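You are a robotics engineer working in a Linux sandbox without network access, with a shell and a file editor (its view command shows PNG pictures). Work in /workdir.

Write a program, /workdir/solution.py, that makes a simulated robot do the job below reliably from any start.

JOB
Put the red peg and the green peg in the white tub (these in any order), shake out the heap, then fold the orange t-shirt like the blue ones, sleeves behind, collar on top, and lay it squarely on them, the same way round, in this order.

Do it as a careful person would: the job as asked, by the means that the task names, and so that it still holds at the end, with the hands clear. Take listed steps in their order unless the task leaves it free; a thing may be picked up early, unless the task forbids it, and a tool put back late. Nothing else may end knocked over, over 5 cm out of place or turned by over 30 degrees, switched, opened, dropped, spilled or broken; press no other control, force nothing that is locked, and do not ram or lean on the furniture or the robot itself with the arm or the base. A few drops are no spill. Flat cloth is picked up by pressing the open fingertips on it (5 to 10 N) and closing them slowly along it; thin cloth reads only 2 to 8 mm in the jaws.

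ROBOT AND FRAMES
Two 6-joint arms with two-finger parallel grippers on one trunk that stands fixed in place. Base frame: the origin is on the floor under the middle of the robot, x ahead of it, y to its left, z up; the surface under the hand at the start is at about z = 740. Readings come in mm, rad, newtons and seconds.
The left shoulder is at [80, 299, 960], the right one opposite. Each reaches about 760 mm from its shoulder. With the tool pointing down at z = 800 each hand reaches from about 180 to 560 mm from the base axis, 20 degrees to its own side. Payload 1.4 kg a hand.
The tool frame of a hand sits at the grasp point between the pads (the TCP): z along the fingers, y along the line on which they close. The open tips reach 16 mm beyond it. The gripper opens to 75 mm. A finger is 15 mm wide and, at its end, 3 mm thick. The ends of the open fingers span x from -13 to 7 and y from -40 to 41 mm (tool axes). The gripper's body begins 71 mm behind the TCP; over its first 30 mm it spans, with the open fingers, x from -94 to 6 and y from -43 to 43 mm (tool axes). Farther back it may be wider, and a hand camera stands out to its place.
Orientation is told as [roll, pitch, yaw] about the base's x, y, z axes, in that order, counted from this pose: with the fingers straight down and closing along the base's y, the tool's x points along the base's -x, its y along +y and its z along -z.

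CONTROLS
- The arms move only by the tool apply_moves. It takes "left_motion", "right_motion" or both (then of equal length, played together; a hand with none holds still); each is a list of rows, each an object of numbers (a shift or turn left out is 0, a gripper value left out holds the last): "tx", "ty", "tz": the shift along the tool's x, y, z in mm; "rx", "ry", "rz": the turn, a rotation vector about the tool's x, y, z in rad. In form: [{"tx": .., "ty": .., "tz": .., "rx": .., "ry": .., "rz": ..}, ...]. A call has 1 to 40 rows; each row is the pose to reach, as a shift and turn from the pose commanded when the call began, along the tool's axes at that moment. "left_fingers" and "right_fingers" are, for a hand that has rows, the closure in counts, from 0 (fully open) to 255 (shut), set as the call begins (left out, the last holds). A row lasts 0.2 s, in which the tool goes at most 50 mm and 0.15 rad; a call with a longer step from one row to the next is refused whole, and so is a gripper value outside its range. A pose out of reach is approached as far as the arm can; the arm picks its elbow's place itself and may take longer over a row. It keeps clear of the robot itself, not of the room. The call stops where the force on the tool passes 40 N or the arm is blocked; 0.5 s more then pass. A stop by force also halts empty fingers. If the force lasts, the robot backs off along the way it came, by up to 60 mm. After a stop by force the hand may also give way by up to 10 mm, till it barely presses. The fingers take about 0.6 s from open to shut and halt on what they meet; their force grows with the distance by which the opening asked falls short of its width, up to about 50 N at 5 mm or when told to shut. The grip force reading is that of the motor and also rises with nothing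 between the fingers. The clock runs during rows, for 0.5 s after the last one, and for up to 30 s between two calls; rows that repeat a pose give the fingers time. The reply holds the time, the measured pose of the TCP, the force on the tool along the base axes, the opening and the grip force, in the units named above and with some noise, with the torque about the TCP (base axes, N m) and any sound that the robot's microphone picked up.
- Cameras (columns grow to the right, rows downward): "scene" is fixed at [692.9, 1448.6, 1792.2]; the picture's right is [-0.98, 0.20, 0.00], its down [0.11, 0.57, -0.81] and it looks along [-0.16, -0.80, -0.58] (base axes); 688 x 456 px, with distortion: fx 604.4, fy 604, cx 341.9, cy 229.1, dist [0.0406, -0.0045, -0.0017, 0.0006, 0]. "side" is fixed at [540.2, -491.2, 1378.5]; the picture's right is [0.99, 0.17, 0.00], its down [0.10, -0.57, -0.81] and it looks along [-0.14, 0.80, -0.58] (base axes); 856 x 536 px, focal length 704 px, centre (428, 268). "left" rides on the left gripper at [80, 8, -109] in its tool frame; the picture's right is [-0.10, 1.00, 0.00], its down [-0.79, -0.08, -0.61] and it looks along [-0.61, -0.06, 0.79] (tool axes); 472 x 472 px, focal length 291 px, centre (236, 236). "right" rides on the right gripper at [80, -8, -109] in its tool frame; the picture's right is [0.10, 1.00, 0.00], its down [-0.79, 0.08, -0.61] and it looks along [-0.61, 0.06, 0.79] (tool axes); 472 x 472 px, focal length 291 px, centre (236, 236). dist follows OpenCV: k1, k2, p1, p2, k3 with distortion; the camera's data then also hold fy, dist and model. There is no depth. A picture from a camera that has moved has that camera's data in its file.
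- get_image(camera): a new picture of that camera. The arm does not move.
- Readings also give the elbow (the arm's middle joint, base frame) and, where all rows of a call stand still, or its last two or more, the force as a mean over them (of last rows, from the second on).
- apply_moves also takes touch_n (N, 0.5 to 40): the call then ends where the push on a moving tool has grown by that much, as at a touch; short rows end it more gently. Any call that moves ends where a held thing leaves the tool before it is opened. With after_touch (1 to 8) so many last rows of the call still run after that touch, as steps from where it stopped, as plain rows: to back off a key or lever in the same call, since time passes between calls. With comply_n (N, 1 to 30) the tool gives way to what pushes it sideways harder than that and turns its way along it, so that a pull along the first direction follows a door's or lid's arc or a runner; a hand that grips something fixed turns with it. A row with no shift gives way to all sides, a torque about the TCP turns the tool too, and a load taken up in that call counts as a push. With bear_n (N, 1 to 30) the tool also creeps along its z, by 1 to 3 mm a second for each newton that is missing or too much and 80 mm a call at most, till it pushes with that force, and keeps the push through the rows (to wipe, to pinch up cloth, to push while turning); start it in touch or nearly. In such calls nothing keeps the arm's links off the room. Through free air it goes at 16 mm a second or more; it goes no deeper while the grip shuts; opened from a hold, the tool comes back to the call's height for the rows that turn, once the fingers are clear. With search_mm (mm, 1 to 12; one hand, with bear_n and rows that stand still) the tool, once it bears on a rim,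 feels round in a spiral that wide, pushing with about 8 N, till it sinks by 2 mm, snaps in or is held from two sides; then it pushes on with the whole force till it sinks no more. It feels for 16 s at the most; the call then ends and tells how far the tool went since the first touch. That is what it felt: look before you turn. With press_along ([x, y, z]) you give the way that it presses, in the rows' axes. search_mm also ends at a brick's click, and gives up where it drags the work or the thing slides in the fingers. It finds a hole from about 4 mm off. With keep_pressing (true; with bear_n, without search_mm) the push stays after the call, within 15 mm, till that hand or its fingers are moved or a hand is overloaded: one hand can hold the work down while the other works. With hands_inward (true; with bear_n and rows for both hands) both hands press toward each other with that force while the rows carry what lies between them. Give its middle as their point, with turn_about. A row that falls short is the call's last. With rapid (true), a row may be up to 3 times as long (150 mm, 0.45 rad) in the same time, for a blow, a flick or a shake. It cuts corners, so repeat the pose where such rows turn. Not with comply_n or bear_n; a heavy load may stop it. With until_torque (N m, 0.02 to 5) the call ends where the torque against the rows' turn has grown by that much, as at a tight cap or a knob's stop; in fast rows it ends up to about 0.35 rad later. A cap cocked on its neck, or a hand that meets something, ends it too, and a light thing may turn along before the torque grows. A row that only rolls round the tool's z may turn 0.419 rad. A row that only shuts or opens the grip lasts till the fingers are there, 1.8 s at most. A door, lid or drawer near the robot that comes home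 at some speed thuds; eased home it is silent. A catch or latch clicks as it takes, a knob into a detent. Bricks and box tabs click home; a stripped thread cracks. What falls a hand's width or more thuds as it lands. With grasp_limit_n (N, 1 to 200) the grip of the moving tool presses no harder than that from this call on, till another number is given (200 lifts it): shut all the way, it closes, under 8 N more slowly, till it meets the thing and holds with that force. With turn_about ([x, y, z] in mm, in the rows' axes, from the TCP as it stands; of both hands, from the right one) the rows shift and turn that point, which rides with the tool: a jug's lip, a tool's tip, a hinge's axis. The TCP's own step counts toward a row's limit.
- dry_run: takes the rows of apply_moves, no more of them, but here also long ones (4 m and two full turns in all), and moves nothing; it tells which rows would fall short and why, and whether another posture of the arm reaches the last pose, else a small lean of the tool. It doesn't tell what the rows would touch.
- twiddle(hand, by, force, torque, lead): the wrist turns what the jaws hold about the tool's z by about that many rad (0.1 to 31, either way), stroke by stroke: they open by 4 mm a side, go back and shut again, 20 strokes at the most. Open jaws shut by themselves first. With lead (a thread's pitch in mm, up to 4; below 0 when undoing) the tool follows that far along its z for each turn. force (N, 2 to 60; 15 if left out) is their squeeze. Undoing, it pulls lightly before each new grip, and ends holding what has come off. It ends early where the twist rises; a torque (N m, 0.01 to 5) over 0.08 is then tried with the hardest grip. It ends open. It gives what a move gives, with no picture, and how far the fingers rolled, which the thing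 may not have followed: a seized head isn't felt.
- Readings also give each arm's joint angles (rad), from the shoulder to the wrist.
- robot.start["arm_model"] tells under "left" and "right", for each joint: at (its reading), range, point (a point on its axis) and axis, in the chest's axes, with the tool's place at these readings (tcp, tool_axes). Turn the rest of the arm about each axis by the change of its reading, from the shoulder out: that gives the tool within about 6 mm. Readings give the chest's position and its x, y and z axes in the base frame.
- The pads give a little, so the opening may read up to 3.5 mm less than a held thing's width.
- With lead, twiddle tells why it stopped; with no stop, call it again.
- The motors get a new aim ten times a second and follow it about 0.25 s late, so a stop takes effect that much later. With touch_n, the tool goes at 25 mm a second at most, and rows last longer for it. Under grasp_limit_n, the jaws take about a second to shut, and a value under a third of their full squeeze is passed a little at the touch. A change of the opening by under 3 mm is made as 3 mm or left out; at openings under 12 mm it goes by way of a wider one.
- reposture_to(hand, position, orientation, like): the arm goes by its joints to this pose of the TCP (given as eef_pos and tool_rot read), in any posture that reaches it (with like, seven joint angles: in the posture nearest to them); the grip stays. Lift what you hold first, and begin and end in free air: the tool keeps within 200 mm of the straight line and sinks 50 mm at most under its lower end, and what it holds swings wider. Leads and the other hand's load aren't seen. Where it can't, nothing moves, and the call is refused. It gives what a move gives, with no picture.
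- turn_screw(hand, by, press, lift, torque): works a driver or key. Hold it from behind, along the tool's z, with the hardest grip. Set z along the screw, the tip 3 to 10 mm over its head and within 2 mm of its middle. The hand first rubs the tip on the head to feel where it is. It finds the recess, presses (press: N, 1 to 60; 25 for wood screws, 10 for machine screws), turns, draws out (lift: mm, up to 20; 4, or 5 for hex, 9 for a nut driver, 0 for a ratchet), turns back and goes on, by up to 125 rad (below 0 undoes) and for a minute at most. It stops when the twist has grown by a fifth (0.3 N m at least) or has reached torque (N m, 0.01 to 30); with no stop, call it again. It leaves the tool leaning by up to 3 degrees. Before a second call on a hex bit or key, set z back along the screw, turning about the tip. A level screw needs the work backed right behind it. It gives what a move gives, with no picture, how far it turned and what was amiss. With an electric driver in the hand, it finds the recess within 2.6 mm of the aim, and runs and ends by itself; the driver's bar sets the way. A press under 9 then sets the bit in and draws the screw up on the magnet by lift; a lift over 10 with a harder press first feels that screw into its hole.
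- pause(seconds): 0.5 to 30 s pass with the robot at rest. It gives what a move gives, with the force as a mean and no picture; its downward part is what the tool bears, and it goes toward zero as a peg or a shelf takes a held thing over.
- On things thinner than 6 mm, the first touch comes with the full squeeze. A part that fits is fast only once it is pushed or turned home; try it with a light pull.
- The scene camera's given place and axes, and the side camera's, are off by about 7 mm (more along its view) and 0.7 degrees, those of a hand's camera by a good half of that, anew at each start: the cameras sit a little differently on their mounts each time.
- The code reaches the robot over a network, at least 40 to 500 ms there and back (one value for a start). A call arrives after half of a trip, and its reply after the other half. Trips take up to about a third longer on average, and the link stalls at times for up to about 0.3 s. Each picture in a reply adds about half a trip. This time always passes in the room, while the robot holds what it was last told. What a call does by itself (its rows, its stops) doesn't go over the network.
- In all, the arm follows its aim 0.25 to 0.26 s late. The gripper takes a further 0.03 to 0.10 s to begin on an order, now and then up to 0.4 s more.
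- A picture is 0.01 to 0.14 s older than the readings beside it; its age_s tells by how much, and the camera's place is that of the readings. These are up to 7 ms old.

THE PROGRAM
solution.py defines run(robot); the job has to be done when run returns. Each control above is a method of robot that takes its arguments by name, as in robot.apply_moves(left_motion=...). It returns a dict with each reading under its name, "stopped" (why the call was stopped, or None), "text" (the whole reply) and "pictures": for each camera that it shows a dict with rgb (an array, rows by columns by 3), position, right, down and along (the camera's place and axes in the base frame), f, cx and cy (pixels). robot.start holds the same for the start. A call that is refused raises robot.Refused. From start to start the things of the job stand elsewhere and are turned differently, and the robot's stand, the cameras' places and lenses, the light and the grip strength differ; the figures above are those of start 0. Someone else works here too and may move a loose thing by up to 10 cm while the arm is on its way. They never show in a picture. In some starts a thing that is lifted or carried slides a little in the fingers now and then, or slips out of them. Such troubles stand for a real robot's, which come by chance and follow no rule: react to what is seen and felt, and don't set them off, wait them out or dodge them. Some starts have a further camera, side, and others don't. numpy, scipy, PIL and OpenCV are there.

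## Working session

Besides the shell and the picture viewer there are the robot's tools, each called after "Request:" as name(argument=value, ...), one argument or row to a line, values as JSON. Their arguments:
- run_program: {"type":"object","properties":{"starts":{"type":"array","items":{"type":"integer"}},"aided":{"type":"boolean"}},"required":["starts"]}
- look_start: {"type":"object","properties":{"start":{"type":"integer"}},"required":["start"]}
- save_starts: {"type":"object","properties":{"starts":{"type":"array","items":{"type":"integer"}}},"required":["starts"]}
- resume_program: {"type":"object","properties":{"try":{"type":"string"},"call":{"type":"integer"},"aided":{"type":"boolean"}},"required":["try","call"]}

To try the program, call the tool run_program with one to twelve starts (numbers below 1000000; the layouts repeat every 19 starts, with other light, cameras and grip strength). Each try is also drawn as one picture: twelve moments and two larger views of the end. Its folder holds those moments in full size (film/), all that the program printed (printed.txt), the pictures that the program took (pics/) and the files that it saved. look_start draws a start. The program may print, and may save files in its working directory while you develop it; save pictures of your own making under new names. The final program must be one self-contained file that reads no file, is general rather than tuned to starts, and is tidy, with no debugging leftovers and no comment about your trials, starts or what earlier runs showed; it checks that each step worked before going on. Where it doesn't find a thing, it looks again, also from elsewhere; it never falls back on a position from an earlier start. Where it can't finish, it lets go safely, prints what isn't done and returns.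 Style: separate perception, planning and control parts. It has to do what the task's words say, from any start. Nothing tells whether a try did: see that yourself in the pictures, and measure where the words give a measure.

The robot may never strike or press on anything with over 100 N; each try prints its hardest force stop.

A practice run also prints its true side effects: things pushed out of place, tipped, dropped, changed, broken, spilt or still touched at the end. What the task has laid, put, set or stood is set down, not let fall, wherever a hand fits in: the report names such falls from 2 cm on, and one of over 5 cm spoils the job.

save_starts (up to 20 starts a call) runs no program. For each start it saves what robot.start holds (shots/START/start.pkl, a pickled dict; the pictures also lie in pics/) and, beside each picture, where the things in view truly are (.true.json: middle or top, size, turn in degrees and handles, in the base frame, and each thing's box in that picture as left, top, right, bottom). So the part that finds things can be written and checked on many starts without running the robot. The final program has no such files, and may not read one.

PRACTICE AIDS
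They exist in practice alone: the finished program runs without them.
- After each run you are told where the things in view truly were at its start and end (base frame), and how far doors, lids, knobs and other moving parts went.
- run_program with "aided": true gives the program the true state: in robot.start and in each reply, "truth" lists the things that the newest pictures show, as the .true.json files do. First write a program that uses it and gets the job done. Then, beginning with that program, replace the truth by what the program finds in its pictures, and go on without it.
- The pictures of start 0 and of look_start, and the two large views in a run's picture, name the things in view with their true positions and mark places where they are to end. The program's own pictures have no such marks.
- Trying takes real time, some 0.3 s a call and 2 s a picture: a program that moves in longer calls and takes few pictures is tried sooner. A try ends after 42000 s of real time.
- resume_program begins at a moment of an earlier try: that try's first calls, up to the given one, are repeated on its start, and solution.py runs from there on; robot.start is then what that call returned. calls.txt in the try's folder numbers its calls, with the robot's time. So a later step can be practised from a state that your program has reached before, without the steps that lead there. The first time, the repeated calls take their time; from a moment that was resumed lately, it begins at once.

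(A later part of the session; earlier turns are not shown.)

```bash
cd /workdir && cat src/f_cloth.py src/g_shirt.py
```

```text
# ---------------------------------------------------------------- perception: outlines of garments
PILE_Z = TABLE_Z + 42
COLLAR_RISE, ROUNDED_SIDES = 22.0, 14.0


class Frame:
    """Axes on the table: u across a garment, v from its collar toward its other end."""

    def __init__(self, origin, angle):
        self.origin, self.angle, self.axes = origin, angle, flat_turn(angle)
        self.collar_heading = angle - np.pi / 2

    def place(self, uv):
        return self.origin + np.asarray(uv, float) @ self.axes.T

    def local(self, places):
        return (places - self.origin) @ self.axes


class Patch(Frame):
    """A rectangle, with its origin in the middle."""

    def __init__(self, middle, angle, size):
        super().__init__(middle, angle)
        self.middle, self.size = middle, size

    def corners(self):
        return self.place(self.size / 2 * np.array(list(itertools.product((-1, 1), repeat=2))))

    def outside(self, places):
        """How far places lie beyond its sides; negative inside."""
        return (np.abs(self.local(places)) - self.size / 2).max(-1)


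class Cloth:
    """A garment from above. A place counts as covered where no picture shows anything else there."""

    def __init__(self, views, blue=False, z=TABLE_Z + 5):
        self.grid = grid = Grid((120, 900), (-640, 500), 2.0, z)
        self.views, self.z = views, z
        marks = np.zeros((*grid.shape, 4), bool)
        for view in views:
            colours = view.colours()
            fabric = colours.blue if blue else colours.orange | colours.yellow
            foreign = ~fabric & (colours.rg < -0.04) & (colours.light > 45)
            gripper = grow(view.hidden, 14) & grow(colours.light < 75, 3)
            layers = np.dstack([fabric, ~fabric & colours.clear & ~gripper, colours.yellow, foreign & ~gripper])
            marks |= view.sample(layers & ~view.hidden[..., None], grid.points) > 0.5
        shown, bare, printed, foreign = np.moveaxis(marks, -1, 0)
        parts = blobs(shrink(grow(shrink(shown & ~bare, 1), 3), 2), 1000)
        if not parts:
            raise Trouble("the blue pile is not in view" if blue else "the orange t-shirt is not in view")
        self.outline = grid.to_table(outline_of(parts[0]))
        self.mask = grid.fill(self.outline)
        self.soft = blur(self.mask, 2)
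        self.area = self.mask.sum() * grid.step ** 2
        self.places = grid.to_table(pixels_of(self.mask))
        self.middle = self.places.mean(0)
        self.outline_seen = float(grid.read(grow(bare, 3), self.outline).mean())
        prints = blobs(grow(printed & shrink(self.mask, 2), 4), 250)
        self.print_place = grid.to_table(pixels_of(prints[0] & printed).mean(0)) if prints else None
        self.near_things = grow(shrink(foreign & ~self.mask, 2), 22)

    def covers(self, places):
        return self.grid.read(self.mask, places) > 0.5

    def is_clear(self, place):
        """Whether a pinch there keeps off other things."""
        return self.grid.read(self.near_things, [place])[0] < 0.5

    def extent(self, frame, u):
        """Where the cloth begins and ends along a line of the frame."""
        across, along = frame.local(self.places).T
        along = along[np.abs(across - u) < 6]
        return (along.min(), along.max()) if len(along) else (0.0, 0.0)

    def tip_at(self, place):
        """A place on the outline, with the heading in which the cloth sticks out there."""
        return Spot(place, heading_of(place - self.places[np.linalg.norm(self.places - place, axis=1) < 45].mean(0)))

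    def farthest_from(self, place):
        return self.tip_at(self.outline[np.linalg.norm(self.outline - place, axis=1).argmax()])

    def corners(self):
        """The outline's corners, each with the share of its surroundings that is cloth; the sharpest first."""
        shares = self.grid.read((blur(self.mask, 5) + blur(self.mask, 12)) / 2, self.outline)
        found = []
        while shares.min() < 0.43:
            place = self.outline[shares.argmin()]
            found.append((self.tip_at(place), float(shares.min())))
            shares[np.linalg.norm(self.outline - place, axis=1) < 50] = 1
        return found

    def near_side(self):
        """The straight line that fits the side toward the robot: a place on it and the heading into the cloth."""
        headings = np.radians(np.arange(-30.0, 31.0, 2.0))
        ways = np.stack([np.cos(headings), np.sin(headings)])
        levels = np.percentile(self.places[::7] @ ways, 2.5, axis=0) - 5
        best = (self.middle @ ways - levels).argmin()
        return Spot(ways[:, best] * levels[best], headings[best])


class Box(Patch):
    """The rectangle along the sides of a folded garment."""

    def __init__(self, cloth, collar_heading):
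        angles = collar_heading + np.pi / 2 + np.radians(np.arange(-30.0, 30.1, 0.5))
        turned = cloth.outline @ flat_turn(angles)
        low, high = np.percentile(turned, [8, 92], axis=1)
        inside = np.minimum(np.abs(turned - low[:, None]), np.abs(turned - high[:, None])).min(-1)
        best = np.minimum(inside, 12).mean(1).argmin()
        low[best, 1] = np.percentile(turned[best, :, 1], 1.5)
        super().__init__(flat_turn(angles[best]) @ (low[best] + high[best]) / 2, angles[best], high[best] - low[best])
        self.overhang = self.outside(cloth.outline).max()
        self.filled = cloth.area / self.size.prod()


def find_pile(views):
    """The pile's top. Its collar end is the one that the neckline and the sloping shoulders leave emptier."""
    try:
        cloth = Cloth(views, blue=True, z=PILE_Z - 6)
    except Trouble:
        return None
    _, (width, length), degrees = cv2.minAreaRect(cloth.outline.astype(np.float32))
    box = Box(cloth, np.radians(degrees + 90 * (length > width)))
    if cloth.outline_seen < 0.85 or box.size.min() < 140 or box.size.max() > 290:
        return None
    v = box.local(cloth.places)[:, 1]
    if (v < v.min() + 16).sum() > (v > v.max() - 16).sum():
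        box = Box(cloth, box.collar_heading + np.pi)
    return Patch(box.place((0, -COLLAR_RISE / 2)), box.angle, box.size + (ROUNDED_SIDES, COLLAR_RISE - 4))


# ---------------------------------------------------------------- perception: how the shirt lies
# The pattern of the flat shirt: u runs across it from its middle, v from the collar to the hem.
HALF_PATTERN = np.array([(0, 12), (54, 0), (68, 12), (139, 45), (243, 122), (192, 195), (155, 182), (152, 425)], float)
PATTERN = np.vstack([HALF_PATTERN, HALF_PATTERN[:0:-1] * (-1, 1)])
CUFF, HEM, SLEEVE_TOP = HALF_PATTERN[4], HALF_PATTERN[7], vec(182, 77)
PATTERN_MIDDLE, PRINT_PLACE = vec(0, 205), vec(0, 186)
PATTERN_GRID = Grid((-400, 400), (-200, 600), 2.0, 0.0)
PATTERN_MASK = PATTERN_GRID.fill(PATTERN)
PATTERN_DEPTH = 2 * (ndimage.distance_transform_edt(PATTERN_MASK) - ndimage.distance_transform_edt(~PATTERN_MASK))
PATTERN_POINTS = PATTERN_GRID.to_table(pixels_of(PATTERN_MASK[::5, ::5]) * 5)
PATTERN_RIM = PATTERN_GRID.to_table(outline_of(PATTERN_MASK))


class Layout(Frame):
    """The pattern on the table, folded once: what would lie before the crease is turned over it."""

    def __init__(self, origin, angle, crease, misfit):
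        super().__init__(origin, angle)
        self.crease, self.misfit, self.is_known = crease, misfit, misfit < 0.25

    def beyond(self, place):
        return (place - self.crease.middle) @ toward(self.crease.heading)

    def mirrored(self, place):
        return place - 2 * self.beyond(place) * toward(self.crease.heading)

    def place_folded(self, uv):
        place = self.place(uv)
        return place if self.beyond(place) > 0 else self.mirrored(place)

    def part_at(self, place):
        """The point of the pattern's rim that lies at a place on the outline, and whether it lies there alone."""
        layers = self.local(np.array([place, self.mirrored(place)]))
        depths = PATTERN_GRID.read(PATTERN_DEPTH, layers)
        uv = layers[depths.argmax()]
        alone = depths.max() < 45 and (depths.min() < -25 or self.beyond(place) < 40)
        return PATTERN_RIM[np.linalg.norm(PATTERN_RIM - uv, axis=1).argmin()], alone

    def front_up(self, cloth):
        """Whether the front of the part that is not turned over looks up."""
        return (cloth.print_place is not None) == (self.beyond(self.place(PRINT_PLACE)) > 0)


def near_side(frame):
    """The sign of u on the side toward the robot."""
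    return -1 if frame.axes[0, 0] > 0 else 1


def align(cloth, frame):
    """The frame in which the flat pattern follows the outline and the print best, leaving out the near sleeve."""
    u, v = frame.local(cloth.outline[::3]).T
    outline = cloth.outline[::3][(near_side(frame) * u < 110) | (v > 260)]

    def misses(change):
        rim = PATTERN_GRID.read(PATTERN_DEPTH, moved(change).local(outline))
        return np.r_[rim, [moved(change).local(cloth.print_place)[0]] * 30]

    def moved(change):
        angle = frame.angle + change[2] / 200
        return Frame(frame.place(PATTERN_MIDDLE) + change[:2] - flat_turn(angle) @ PATTERN_MIDDLE, angle)

    change = np.zeros(3)
    for scale in np.linspace(25, 5, 20):
        miss = misses(change)
        trust = 1 / np.sqrt(1 + (miss / scale) ** 2)
        slopes = np.stack([misses(change + step) - misses(change - step) for step in 2 * np.eye(3)], 1) / 4
        change -= np.linalg.lstsq(slopes * trust[:, None], miss * trust, rcond=None)[0]
    return moved(change)


def open_frame(cloth, layout):
    """The shirt's frame if it lies open and front up, with one side toward the robot."""
    if cloth.print_place is None or layout.misfit > 0.3:
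        return None
    frame = align(cloth, layout)
    body = PATTERN_POINTS[np.abs(PATTERN_POINTS[:, 0]) < 125]
    top, bottom = cloth.extent(frame, 85 * near_side(frame))
    stray = PATTERN_GRID.read(PATTERN_DEPTH, frame.local(cloth.places)) < -20
    marks = [(-85, 44), (-50, 28), (0, 40), (50, 28), (85, 44), (132 * near_side(frame), bottom - 24)]
    checks = (abs(frame.axes[0, 0]) > 0.7, cloth.covers(frame.place(body)).mean() > 0.88, stray.mean() < 0.04,
              np.linalg.norm((frame.local(cloth.print_place) - PRINT_PLACE) / (28, 55)) < 1, 365 < bottom - top < 425,
              cloth.covers(frame.place(marks)).all())
    return frame if all(checks) else None


def seams(cloth, places):
    """How much a raster of places on the cloth looks like thin dark lines, from -1 to 1."""
    points = np.dstack([places, np.full(places.shape[:2], cloth.z)])
    lines, sights = np.zeros((2, *places.shape[:2]))
    for view in cloth.views:
        inside = shrink(view.sample(view.colours().orange & ~view.hidden, points) > 0.5, 2)
        shade = view.sample(np.log(view.rgb[..., 1] + 4.0), points) * inside
        wide, narrow = (blur(shade, sigma) / (blur(inside, sigma) + 1e-4) for sigma in (2.0, 0.8))
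        lines += np.clip((wide - narrow) / 0.02, -1, 1) * inside
        sights += inside
    return blur(lines / np.maximum(sights, 1), 0.7)


def find_collar(cloth, box):
    """How far the U of the collar's seam lies beside the middle of a box's end, and how clearly it shows."""
    step = 1.5
    u, v = np.arange(-105, 105, step), np.arange(-15, 85, step)
    lines = seams(cloth, box.place(np.dstack(np.meshgrid(u, v - box.size[1] / 2))))
    across = np.arange(-51, 51.1, step)
    found = []
    for depth, slope in itertools.product(range(10, 42, 2), np.linspace(-0.25, 0.25, 11)):
        kernel = np.zeros((42, len(across)), np.float32)
        rise = depth * (0.7 * (across / 51) ** 2 + 0.3 * (across / 51) ** 4) + slope * across
        kernel[np.round(38 - rise / step).astype(int), np.arange(len(across))] = 1 / len(across)
        scores = cv2.filter2D(lines, -1, kernel, anchor=(len(across) // 2, 38), borderType=cv2.BORDER_CONSTANT)
        _, clarity, _, (column, _) = cv2.minMaxLoc(scores[v > 30])
        found.append((clarity - 0.3 * abs(slope), u[column]))
    return max(found)[::-1]


def neat_strip(cloth, collar_heading):
    """The shirt's box if it lies straight and front up, with both sides tucked behind."""
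    box = Box(cloth, collar_heading)
    if cloth.print_place is None:
        return None
    off = box.local(cloth.print_place) + (0, box.size[1] / 2) - PRINT_PLACE
    checks = (150 < box.size[0] < 200, 400 < box.size[1] < 455, box.filled > 0.88, box.overhang < 22,
              np.all(np.abs(off) < 28), abs(find_collar(cloth, box)[0]) < 22)
    return box if all(checks) else None


def packet_flaws(cloth, pile):
    """The ways in which the folded shirt differs from the pile's, each as a share of what is still neat."""
    box, uv = Box(cloth, pile.collar_heading), pile.local(cloth.outline)
    low, high = np.percentile(uv, [1, 99], axis=0)
    off_middle, clarity = find_collar(cloth, box)
    return {"edges": np.abs(np.r_[-low, high] - np.tile(pile.size / 2, 2)).max() / 25,
            "size": np.abs(high - low - pile.size).max() / 25,
            "outline": box.overhang / 15,
            "corners": (1 - cloth.area / np.prod(high - low)) / 0.22,
            "middle": abs(off_middle) / 25,
            "front": 0.3 / max(clarity, 0.1) + (cloth.print_place is None)}


class FoldedShapes:
    """The outlines that one fold gives the pattern, as coarse rasters along (s) and across (t) the crease."""

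    STEP, SLEEVE_WEIGHT, SURPLUS_WEIGHT = 10.0, 0.3, 2.0
    S, T = np.arange(-300.0, 301.0, STEP), np.arange(STEP / 2, 540.0, STEP)
    ANGLES, DEPTHS = np.radians(np.arange(0.0, 360.0, 6.0)), np.arange(0.0, 271.0, STEP)
    SHIFTS = np.arange(-70.0, 71.0, STEP)

    def __init__(self):
        sleeves = np.abs(PATTERN_GRID.points[..., 0]) > HEM[0]
        images = blur(PATTERN_MASK, 2), blur((PATTERN_DEPTH > 8) * np.where(sleeves, self.SLEEVE_WEIGHT, 1), 2)
        across = np.arange(-self.T[-1] - self.DEPTHS[-1], self.T[-1] + 1, self.STEP)
        raster = np.stack(np.meshgrid(across, self.S, indexing="ij"), -1)
        rows = [np.searchsorted(across, side * self.T - self.DEPTHS[:, None] - 1) for side in (1, -1)]
        kernels, totals = [], []
        for angle in self.ANGLES:
            uv = PATTERN_MIDDLE + raster @ flat_turn(angle).T
            covers, weights = (np.maximum(*PATTERN_GRID.read(image, uv)[rows, :]) for image in images)
            kernels.append(weights + self.SURPLUS_WEIGHT * covers)
            totals.append(weights.sum((1, 2)))
        self.totals = np.ravel(totals)
        self.kernels = np.reshape(kernels, (len(self.totals), -1))
        prints = (PRINT_PLACE - PATTERN_MIDDLE) @ flat_turn(self.ANGLES)
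        self.print_t = np.abs(prints[:, :1] + self.DEPTHS).ravel()
        self.print_s = np.repeat(prints[:, 1], len(self.DEPTHS))

    def fit(self, cloth):
        """The layout that explains the cloth best; its misfit is the share of the area that stays unexplained."""
        crease = cloth.near_side()
        axes = flat_turn(crease.heading)
        start = crease.middle + axes[:, 1] * ((cloth.middle - crease.middle) @ axes[:, 1])
        shift, t, s = np.meshgrid(self.SHIFTS, self.T, self.S, indexing="ij")
        seen = cloth.grid.read(cloth.soft, start + np.stack([t, s + shift], -1) @ axes.T).reshape(len(shift), -1)
        misfit = (self.totals[:, None] - self.kernels @ seen.T) * self.STEP ** 2 / cloth.area + self.SURPLUS_WEIGHT
        if cloth.print_place is not None:
            t, s = (cloth.print_place - start) @ axes
            off = np.hypot(self.print_t[:, None] - t, self.print_s[:, None] + self.SHIFTS - s)
            misfit += np.clip(off - 25, 0, 80) / 300
        i, j, k = np.unravel_index(misfit.argmin(), (len(self.ANGLES), len(self.DEPTHS), len(self.SHIFTS)))
        angle = crease.heading - self.ANGLES[i]
        middle = start + axes @ (self.DEPTHS[j], self.SHIFTS[k])
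        return Layout(middle - flat_turn(angle) @ PATTERN_MIDDLE, angle, crease, float(misfit.min()))
```

```bash
cd /workdir && cat src/m_paths.py src/n_moves.py
```

```text
# ---------------------------------------------------------------- planning: postures and paths
KEEP_OUT = np.array([[[-100, -442, 780], [217, 442, 920]], [[-100, -45, 858], [45, 45, 2000]],
                     [[880, -2000, 0], [2000, 2000, 2500]], [[-2000, -2000, 0], [2000, -668, 2500]],
                     [[550, -2000, 1480], [2000, 2000, 2500]]], float)
HAND_CORNERS = np.array([[x, side * y, z] for x, y, z in ((-94, 43, -71), (-15, 62, -55), (108, 25, -98))
                         for side in (-1, 1)], float)
ARM_GAP, THING_HEIGHT = 8.0, 45.0
LEANS = np.radians(np.arange(-60.0, 106.0, 7.5))
ROW_TIME, ROW_SHIFT, ROW_TURN, RAPID_LOAD = 0.2, 49.0, 0.147, 2.75
QUICK, STEADY, GENTLE = 450.0, 250.0, 110.0


class Trouble(Exception):
    """A step could not be planned or did not go as planned."""


class Goal:
    """A place for the fingertips. The jaws close along the heading jaw, within slack; the fingers point by tilt
    toward that heading, within sway; all this is then rolled about that heading. With an offset (tool axes), the
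    place is meant for that point of the hand."""

    def __init__(self, point, jaw, slack=0.0, tilt=0.0, sway=0.0, lean=0.0, roll=0.0, twist=0.0, offset=(0, 0, 0), care=1.0):
        self.point, self.offset, self.lean, self.roll, self.twist = vec(*point), vec(*offset), lean, roll, twist
        self.jaw, self.slack, self.tilt, self.sway, self.care = jaw, slack, tilt, sway, care


def room_gap(hand, q):
    """The least distance from the arm to the trunk, the walls and the shelf."""
    centres, radii = hull_spheres(hand, q)
    centres = centres[..., 4:, None, :]
    outside = np.maximum(np.maximum(KEEP_OUT[:, 0] - centres, centres - KEEP_OUT[:, 1]), 0)
    return (np.linalg.norm(outside, axis=-1).min(-1) - radii[4:]).min(-1)


def floor_gap(model, q, things=()):
    """The least height of the gripper's body and camera over the table, or over things (middle, radius) on it."""
    tip, axes = model.pose(q)
    corners = tip[..., None, :] + (HAND_CORNERS - TIP) @ np.swapaxes(axes, -1, -2)
    heights = corners[..., 2] - TABLE_Z
    for middle, radius in things:
        heights = heights - THING_HEIGHT * (np.linalg.norm(corners[..., :2] - middle, axis=-1) < radius)
    return heights.min(-1)


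def natural_jaw(hand, point):
    return heading_of(vec(*point[:2]) - BASE[hand][:2]) + np.pi / 2


def spread_over(limit, step):
    return np.linspace(-limit, limit, 2 * int(np.ceil(limit / step)) + 1)


def postures(model, goal, flip, things):
    """Postures that reach a goal, with costs that favour upright ones with room around them."""
    choices = np.meshgrid(spread_over(goal.slack, 0.2), LEANS, spread_over(goal.sway, 0.25))
    slack, lean, sway = (values.ravel() for values in choices)
    axes = attitude(goal.jaw + flip + slack, lean, goal.tilt * np.cos(flip) + sway)
    axes = turn(-goal.roll * vec(*toward(goal.jaw), 0)) @ axes @ rot(2, -goal.twist)
    q = model.joints(goal.point - axes @ goal.offset, axes)
    room = joint_room(q)
    cost = 2 * slack ** 2 + 0.6 * (lean - goal.lean * np.cos(flip)) ** 2 + 1.5 * sway ** 2
    cost += goal.care * (8 * np.maximum(0.12 - room, 0) ** 2 + 0.5 * np.maximum(0.75 - q[:, 2], 0) ** 2)
    q, cost = q[room > 0.025], cost[room > 0.025]
    gap = np.minimum(room_gap(model.hand, q), room_gap(model.hand, q + model.offsets))
    gap = np.minimum(gap, floor_gap(model, q, things) - 6)
    cost += (np.maximum(16 - gap, 0) / 25) ** 2
    return q[gap > 3], cost[gap > 3]


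def true_gap(models, left, right):
    """The gap between the arms, as they read and as they truly stand."""
    return np.minimum(arm_gap(left, right), arm_gap(left + models["left"].offsets, right + models["right"].offsets))


def best_pair(models, choices, before):
    """The cheapest pair of postures in which, and on the way to which, the arms stay clear of each other."""
    kept = {}
    for hand, (q, cost) in choices.items():
        if before is not None:
            changes = (q - before[hand])[:, 3:]
            untwisted = np.abs(changes[:, 2]) < 2.0
            q, cost = q[untwisted], (cost + 0.25 * (changes ** 2).sum(1))[untwisted]
        order = np.argsort(cost)[:130]
        kept[hand] = q[order], cost[order]
    (left, left_cost), (right, right_cost) = kept["left"], kept["right"]
    total = left_cost[:, None] + right_cost
    for some in np.split(np.argsort(total, axis=None), [12, 200, 1000, 3000, 6000])[:5]:
        i, j = np.divmod(some, max(len(right), 1))
        clear = np.flatnonzero(arm_gap(left[i], right[j]) > ARM_GAP)[:150]
        for share in (1.0,) if before is None else (1.0, 0.67, 0.33):
            pair = [q if before is None else before[hand] + share * (q - before[hand])
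                    for hand, q in zip(HANDS, (left[i[clear]], right[j[clear]]))]
            in_room = np.minimum(room_gap("left", pair[0]), room_gap("right", pair[1])) > -2
            clear = clear[in_room & (true_gap(models, *pair) > ARM_GAP * (1 if share == 1 else 0.4))]
        if len(clear):
            return {"left": left[i[clear[0]]], "right": right[j[clear[0]]]}, total.flat[some[clear[0]]]
    return None, np.inf


def plan(models, start, goals, holding=False, things=()):
    """Postures for each hand's goals, and their cost. Either jaw may lead, unless the hands are holding."""
    flips = {hand: (0.0, np.pi) for hand in goals}
    for hand in goals if holding else ():
        flips[hand] = (np.pi * (models[hand].pose(start[hand])[1][:2, 1] @ toward(goals[hand][0].jaw) < 0),)
    known = functools.cache(lambda hand, index, flip: postures(models[hand], goals[hand][index], flip, things))
    count = min(len(own) for own in goals.values())
    best, least = None, np.inf
    for choice in itertools.product(*flips.values()):
        pairs, total = [start if holding else None], 0.0
        while len(pairs) <= count and total < least:
            choices = {hand: (start[hand][None], np.zeros(1)) for hand in HANDS}
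            choices.update({hand: known(hand, len(pairs) - 1, flip) for hand, flip in zip(flips, choice)})
            pair, cost = best_pair(models, choices, pairs[-1])
            pairs, total = pairs + [pair], total + cost / count
        if total < least:
            best, least = {hand: np.array([pair[hand] for pair in pairs[1:]]) for hand in goals}, total
    return best, least


def part_of(steps, start, stop=None):
    return {hand: q[start:stop] for hand, q in steps.items()}


def row_load(hand, q):
    """The longest step between rows, as a share of what a plain row may take."""
    tcp, axes = forward(hand, q)
    turns = rotvec_of(np.swapaxes(axes[:-1], -1, -2) @ axes[1:])
    return max(np.linalg.norm(np.diff(tcp, axis=0), axis=1).max() / ROW_SHIFT,
               np.linalg.norm(turns, axis=1).max() / ROW_TURN)


class Path:
    """Joint angles of both arms, row by row, and the rows in which the hands press down or pull apart."""

    def __init__(self, models, start):
        self.models = models
        self.rows = {hand: np.array([start[hand]]) for hand in HANDS}
        self.presses = {hand: {} for hand in HANDS}
        self.pulls = {0: 0.0}

    def through(self, steps, speed, straight=True, ease=True, rows=0):
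        """Goes on through the postures, at a speed or in so many rows; with straight, along the lines between them."""
        count = max(len(q) for q in steps.values())
        keys = {hand: np.vstack([q[-1], steps.get(hand, [q[-1]] * count)]) for hand, q in self.rows.items()}
        tips = {hand: self.models[hand].pose(q)[0] for hand, q in keys.items()}
        legs = np.max([np.maximum(np.linalg.norm(np.diff(tips[hand], axis=0), axis=1),
                                  speed / 1.8 * np.abs(np.diff(keys[hand], axis=0)).max(1)) for hand in HANDS], 0)
        marks = np.r_[0, np.cumsum(legs + 1e-3)]
        for number in itertools.count(rows or int(np.ceil(marks[-1] / speed / ROW_TIME))):
            time = np.linspace(0, 1, number + 1)
            way = marks[-1] * (time - ease * 0.1 * np.sin(2 * np.pi * time))
            added = {hand: blend(way, marks, keys[hand]) for hand in HANDS}
            if straight:
                added = self.straightened(added, {hand: blend(way, marks, tips[hand]) for hand in steps})
            if number > 80 or all(row_load(hand, q) < RAPID_LOAD for hand, q in added.items()):
                self.rows = {hand: np.vstack([self.rows[hand], q[1:]]) for hand, q in added.items()}
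                return self

    def straightened(self, rows, tips):
        """Rows with the fingertips at the given points, save for giving way to the trunk and to each other."""
        for _ in range(3):
            rows = {**rows, **{hand: self.bent(hand, rows[hand], points) for hand, points in tips.items()}}
            crowding = np.maximum(2 - true_gap(self.models, rows["left"], rows["right"]), 0)
            nearness = {hand: np.maximum(1 - room_gap(hand, rows[hand]), 0) for hand in tips}
            if not crowding.any() and not np.any(list(nearness.values())):
                break
            wrists = {hand: links(hand, q)[0][3] for hand, q in rows.items()}
            for hand in tips:
                apart = (wrists[hand] - wrists[OTHER[hand]]) * (1, 1, 0)
                tips[hand] += 0.6 * crowding[:, None] * apart / np.linalg.norm(apart, axis=1, keepdims=True)
                tips[hand][:, 0] += nearness[hand]
        return rows

    def bent(self, hand, q, tips):
        """The postures, changed a little so that the fingertips are at the given points."""
        ease = vec(1, 1, 1, 0.3, 0.3, 0)
        low, high = np.minimum(JOINT_LOW + 0.02, q.min(0)), np.maximum(JOINT_HIGH - 0.02, q.max(0))
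        for _ in range(5):
            slopes = self.models[hand].slopes(q) * ease[:, None]
            miss = tips - self.models[hand].pose(q)[0]
            pull = np.linalg.solve(np.swapaxes(slopes, 1, 2) @ slopes + 300 * np.eye(3), miss[..., None])
            q = np.clip(q + ease * (slopes @ pull)[..., 0], low, high)
        return q

    def wait(self, number):
        self.rows = {hand: np.vstack([rows] + [rows[-1]] * number) for hand, rows in self.rows.items()}
        return self

    def press(self, hands, newtons, number):
        """Stays in place and presses. The push grows a little, as still rows would wait for the fingers."""
        for hand in hands:
            self.presses[hand].update({len(self.rows[hand]) + i: newtons + 0.1 * (i + 1) for i in range(number)})
        return self.wait(number)

    def pull(self, newtons):
        """The hands pull apart with this force by the present row."""
        self.pulls[len(self.rows["left"]) - 1] = newtons
        return self

    def force(self, hand, index):
        here, there = (self.models[name].pose(self.rows[name][index])[0] for name in (hand, OTHER[hand]))
        pull = np.interp(index, list(self.pulls), list(self.pulls.values()))
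        return pull * unit(here - there) - self.presses[hand].get(index, 0.0) * UP

    def crowding(self, way):
        """How much nearer than wanted a way (stops, hands, joints) comes to the room, the table or the other arm."""
        rows = np.vstack([np.linspace(a, b, 16) for a, b in itertools.pairwise(way)])
        gaps = [(true_gap(self.models, rows[:, 0], rows[:, 1]), 12)]
        for index, (hand, model) in enumerate(self.models.items()):
            q = rows[:, index]
            gaps += [(room_gap(hand, q), 10), (np.minimum(model.pose(q)[0][:, 2] - TABLE_Z, floor_gap(model, q)), 60)]
        return sum(max(min(wanted, gap[0] - 2, gap[-1] - 2) - gap.min(), 0) for gap, wanted in gaps)

    @staticmethod
    def ways(here, there):
        """The direct way, one arm after the other, and then ever wider detours."""
        moving = np.abs(there - here).max(1, keepdims=True) > 1e-6
        yield np.array([here, there])
        yield np.array([here, [here[0], there[1]], there])
        yield np.array([here, [there[0], here[1]], there])
        chance = np.random.default_rng(0)
        for width in np.linspace(0.3, 1.5, 150):
            stops = here + np.sort(chance.random((2, 2, 1)), axis=0) * (there - here)
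            detour = chance.normal((-0.1, -0.1, -0.15, 0, 0, 0), (0.15, 0.15, 0.2, 0.2, 0.25, 0.3), (2, 6))
            stops = np.where(moving, np.clip(stops + width * detour, JOINT_LOW + 0.03, JOINT_HIGH - 0.03), stops)
            yield np.array([here, *stops, there])

    def travel(self, steps, speed=QUICK):
        """Goes to the first of the postures through free air, by the first way that is clear."""
        here = np.array([self.rows[hand][-1] for hand in HANDS])
        there = np.array([steps[hand][0] if hand in steps else self.rows[hand][-1] for hand in HANDS])
        best, least = None, 10.0
        for way in self.ways(here, there):
            crowding = self.crowding(way)
            if crowding < least:
                best, least = way, crowding
            if least == 0:
                break
        if best is None:
            raise Trouble("no clear way for the arms")
        return self.through({hand: best[1:, HANDS.index(hand)] for hand in steps}, speed, straight=False)


# ---------------------------------------------------------------- planning: where to take the shirt and how to move it
PINCH_OPENING, PINCH_INSET = 44.0, 12.0
LAY_START_X, LAY_END_X, SHAKE_X, TRAIL_X, STRIP_X = 725.0, 298.0, 470.0, 400.0, 480.0
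SHAKE_HEIGHT, SHAKE_STROKE = 510.0, 95.0
Grip = collections.namedtuple("Grip", "tip part")


def over(place, height):
    return vec(*place, TABLE_Z + height)


def pinch_goal(tip, inset, slack=np.pi / 2, height=0.0):
    return Goal(over(tip.middle - inset * toward(tip.heading), height + 1), tip.heading, slack)


def cross(a, b):
    return a[..., 0] * b[..., 1] - a[..., 1] * b[..., 0]


def is_sideways(a, b):
    return a[0] * b[0] > 100 ** 2 and abs(a[1] - b[1]) > 150


def opening_value(a, b):
    """How well the shirt hangs open between two points of its pattern."""
    along = (PATTERN_POINTS - a) @ unit(b - a)
    below = (cross(unit(b - a), PATTERN_POINTS - a) > 0).mean()
    beside = ((along < -20) | (along > np.linalg.norm(b - a) + 20)).mean()
    return max(below, 1 - below) - 0.6 * beside + 0.3 * is_sideways(a, b)


def holds_on(cloth, layout, pile):
    """Places on the outline by which to take the shirt, each with a cost."""
    holds = cloth.corners()[:8]
    for side in (1, -1) if layout.is_known else ():
        distances = np.linalg.norm(cloth.outline - layout.place_folded(SLEEVE_TOP * (side, 1)), axis=1)
        if distances.min() < 18:
            holds.append((cloth.tip_at(cloth.outline[distances.argmin()]), 0.27))
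    return [(tip, cost) for tip, cost in holds if cloth.is_clear(tip.middle) and pile.outside(tip.middle) > 25]


def first_holds(cloth, pile):
    """Pinches by which one hand can lift the shirt: on the pile if it lies there, or else at its corners."""
    if cloth.covers([pile.middle])[0]:
        places = pile.place([(-50, -55), (50, -55), (-50, 60), (50, 60), (0, 0)])
        return [pinch_goal(Spot(place, pile.angle), 0, height=PILE_Z - TABLE_Z + 4) for place in places[cloth.covers(places)]]
    tips = [tip for tip, _ in cloth.corners()] + [cloth.farthest_from(place) for place in (vec(900, 0), pile.middle)]
    tips.sort(key=lambda tip: not cloth.is_clear(tip.middle))
    return [pinch_goal(tip, PINCH_INSET, 1.0) for tip in tips if pile.outside(tip.middle) > 40]


def grip_choices(cloth, layout, pile):
    """A hold for each hand by which to lift the shirt, the most promising choices first."""
    ranked = []
    for (a, cost_a), (b, cost_b) in itertools.permutations(holds_on(cloth, layout, pile), 2):
        apart = a.middle - b.middle
        if np.linalg.norm(apart) < 130 or unit(apart)[1] < -0.4:
            continue
        if layout.is_known:
            (part_a, alone_a), (part_b, alone_b) = layout.part_at(a.middle), layout.part_at(b.middle)
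            value = opening_value(part_a, part_b) + 0.25 * (int(alone_a) + int(alone_b)) - 0.8 * (cost_a + cost_b)
            keeps_face = cross(part_b - part_a, PATTERN_MIDDLE - part_a) > 0
            value += 0.2 * (layout.front_up(cloth) == keeps_face) + (a.middle[0] + b.middle[0]) / 8000
            value -= 0.4 * (max(layout.beyond(a.middle), layout.beyond(b.middle)) < 80)
        else:
            part_a = part_b = None
            far = max(layout.beyond(a.middle), layout.beyond(b.middle))
            value = (np.linalg.norm(apart) + 1.5 * far) / 500 - 2 * (cost_a + cost_b)
        ranked.append((value + 0.05 * unit(apart)[1], {"left": Grip(a, part_a), "right": Grip(b, part_b)}))
    return [grips for _, grips in sorted(ranked, key=lambda entry: -entry[0])]


class Spread:
    """The shirt is held up between both hands, shaken, and drawn onto the table toward the robot."""

    def __init__(self, grips, lane):
        self.tips = {hand: grip.tip for hand, grip in grips.items()}
        left, right = (grips[hand].part for hand in HANDS)
        self.span, self.centre, self.leads = 455.0, lane, dict.fromkeys(HANDS, 0.0)
        if left is not None:
            self.span = np.linalg.norm(left - right) - 40
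            self.centre -= (PATTERN_MIDDLE - (left + right) / 2) @ unit(left - right)
        if left is not None and is_sideways(left, right):
            self.leads = {hand: np.clip(SIDE[hand] * (abs(left[0]) - abs(right[0])), 0, 56) for hand in HANDS}
            self.span = abs(left[1] - right[1]) - 25
            self.centre = lane - (PATTERN_MIDDLE - (left + right) / 2)[1] * np.sign(left[1] - right[1])
        swing = wrap(np.pi / 2 - heading_of(self.tips["left"].middle - self.tips["right"].middle))
        self.jaws = {hand: np.pi * round((tip.heading + swing) / np.pi) for hand, tip in self.tips.items()}

    def goal(self, hand, x, height, sway):
        return Goal(over((x, self.centre + SIDE[hand] * self.span / 2), height), self.jaws[hand], 1.6, sway=sway, care=6)

    def lifting(self, hand):
        """Half way up, the top and the bottom of the shake."""
        tip = self.tips[hand]
        top, low = (self.goal(hand, SHAKE_X, SHAKE_HEIGHT + self.leads[hand] - dip, 0.75) for dip in (0, SHAKE_STROKE))
        place = 0.6 * tip.middle + 0.4 * top.point[:2]
        return [Goal(over(place, 220), 0.6 * tip.heading + 0.4 * top.jaw, 1.6, sway=0.5), top, low]

    def laying(self, hand):
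        lead = self.leads[hand]
        return [self.goal(hand, LAY_START_X, 410 + lead, 1.5), self.goal(hand, 540, 220 + lead, 0.5),
                self.goal(hand, 395 - 0.4 * lead, 80 + 0.7 * lead, 0.25), self.goal(hand, LAY_END_X - lead, 20, 0.5)]


def trail_goals(hand, place, lane):
    """One hand lifts the shirt, shakes it, and draws it out along the table toward its own side."""
    side = SIDE[hand]
    points = [over(0.6 * place + 0.4 * vec(TRAIL_X, lane), 280), over((TRAIL_X + 20, lane), 590),
              over((TRAIL_X + 20, lane), 590 - SHAKE_STROKE), over((TRAIL_X, lane - 190 * side), 500),
              over((TRAIL_X, lane + 215 * side), 110)]
    return [Goal(point, natural_jaw(hand, point), 0.6) for point in points]


def strip_frames(side, pile):
    """Places for the shirt with its sides tucked in that keep off the pile, those easiest to reach first."""
    rim = list(itertools.product((-100, 100), np.linspace(-225, 225, 16)))
    for y, x, degrees in itertools.product((40, 20, 0, -20, -40), (472, 490, 455), (38, 31, 45)):
        strip = Frame(vec(x, -side * y), side * np.radians(degrees) + np.pi / 2)
        if pile.outside(strip.place(rim)).min() > 5:
            yield strip


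def tuck_goals(cloth, frame, width, strip):
    """Both hands lift the shirt by the ends of its near fold line, so that the near sleeve hangs behind.

    They lay the far sleeve down going outward, and the body over it coming back."""
    side = near_side(frame)
    u = side * (width / 2 + 3)
    top, bottom = cloth.extent(frame, u)
    ends = vec(top + 15, bottom - 14)[::side]
    outward, turned = (heading_of(-side * axes[:, 0]) for axes in (frame.axes, strip.axes))
    turned = outward + wrap(turned - outward)
    track = [(65, 300, 0), (-width / 2, 175, 0), (35 - width / 2, 145, 0), (15, 80, 0.4), (1.5 * width - 190, 22, 0.8)]
    goals = {}
    for hand, v in zip(HANDS, ends):
        place = frame.place((u, v))
        goals[hand] = [Goal(over(place, 1), outward, 0.2), Goal(over(place + (25, 0), 335), outward, 0.2, sway=0.5)]
        goals[hand] += [Goal(over(strip.place((side * across, v - ends.mean())), height), turned, 0.2, tilt, 0.5)
                        for across, height, tilt in track]
    return goals


def fold_goal(hand, half, frame, height, **freedom):
    """The goal of one of the hands that hold the strip side by side, about a frame's origin."""
    side = SIDE[hand]
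    return Goal(over(frame.place((side * half, 0)), height), frame.collar_heading, lean=0.1 + 0.3 * side, **freedom)


def middle_goals(line, half):
    """A pinch for each hand on the line across the strip's middle."""
    return {hand: [fold_goal(hand, half, line, 1, slack=0.1)] for hand in HANDS}


class Carry:
    """Both hands lift the strip by its middle, which folds it, and lay it on the pile from the collar end on.

    The hands roll toward each other once they hold, which keeps the tucked sides from spreading. Where the left arm
    is too short to hang the strip over the far end of the pile, a swing takes it the rest of the way."""

    CLEAR, TOP, STRETCH = 250.0, PILE_Z - TABLE_Z, 768.0

    def __init__(self, line, half, target, ease):
        self.left_hand, self.ease = half * target.axes[:, 0] - BASE["left"][:2], ease
        ahead, outward = toward(target.collar_heading), unit(target.place((0, -60)) + self.left_hand)
        tilt = np.arcsin(np.clip(ahead @ outward / 0.92, 0.3, 0.98))
        hang = target.place((0, 37 * (tilt - 0.5) - TUNE["land"]))
        far = self.drawn_in(hang, self.CLEAR, unit(ahead + outward))
        short = np.linalg.norm(hang - far)
        self.swing = np.clip(TUNE["throw"] * short, 60, 145) if short > 15 else 0.0
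        start, middle = far - self.swing * unit(ahead + outward), line.origin
        stops = [(middle, 0, self.CLEAR - self.TOP, 0.25, 1), ((middle + start) / 2 - (25, 0), 0.8, self.CLEAR, tilt, 1),
                 (start, 1, self.CLEAR, tilt, 1), (far, 1, self.CLEAR - (15 if self.swing else 42), tilt, 1)]
        for v, height, share in ((-55, 168, 1), (24, 106, 0.8), (72, 52, 0.4), (TUNE["end"], 22 + ease / 2, 0)):
            stops.append((self.drawn_in(target.place((0, v)), height, outward), 1, height, 0.7 + share * (tilt - 0.7), share))
        self.goals = middle_goals(line, half)
        for (place, turned, height, tilt, share), hand in itertools.product(stops, HANDS):
            frame = Frame(place, line.angle + turned * wrap(target.angle - line.angle))
            self.goals[hand].append(fold_goal(hand, half, frame, self.TOP + height, slack=0.6, tilt=tilt, sway=0.75,
                                              roll=TUNE["roll"] * share * SIDE[hand], twist=TUNE["twist"] * share * SIDE[hand]))

    def drawn_in(self, place, height, way):
        """A place over the pile, moved back against a way as far as the left arm's length demands."""
        places = place - np.arange(0.0, 200.0, 2.0)[:, None] * way
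        lengths = np.hypot(np.linalg.norm(places + self.left_hand, axis=1) - SHOULDER_OUT, PILE_Z + height - BASE["left"][2])
        return places[np.argmax(lengths < self.STRETCH - self.ease * (1 - height / 320))]
```

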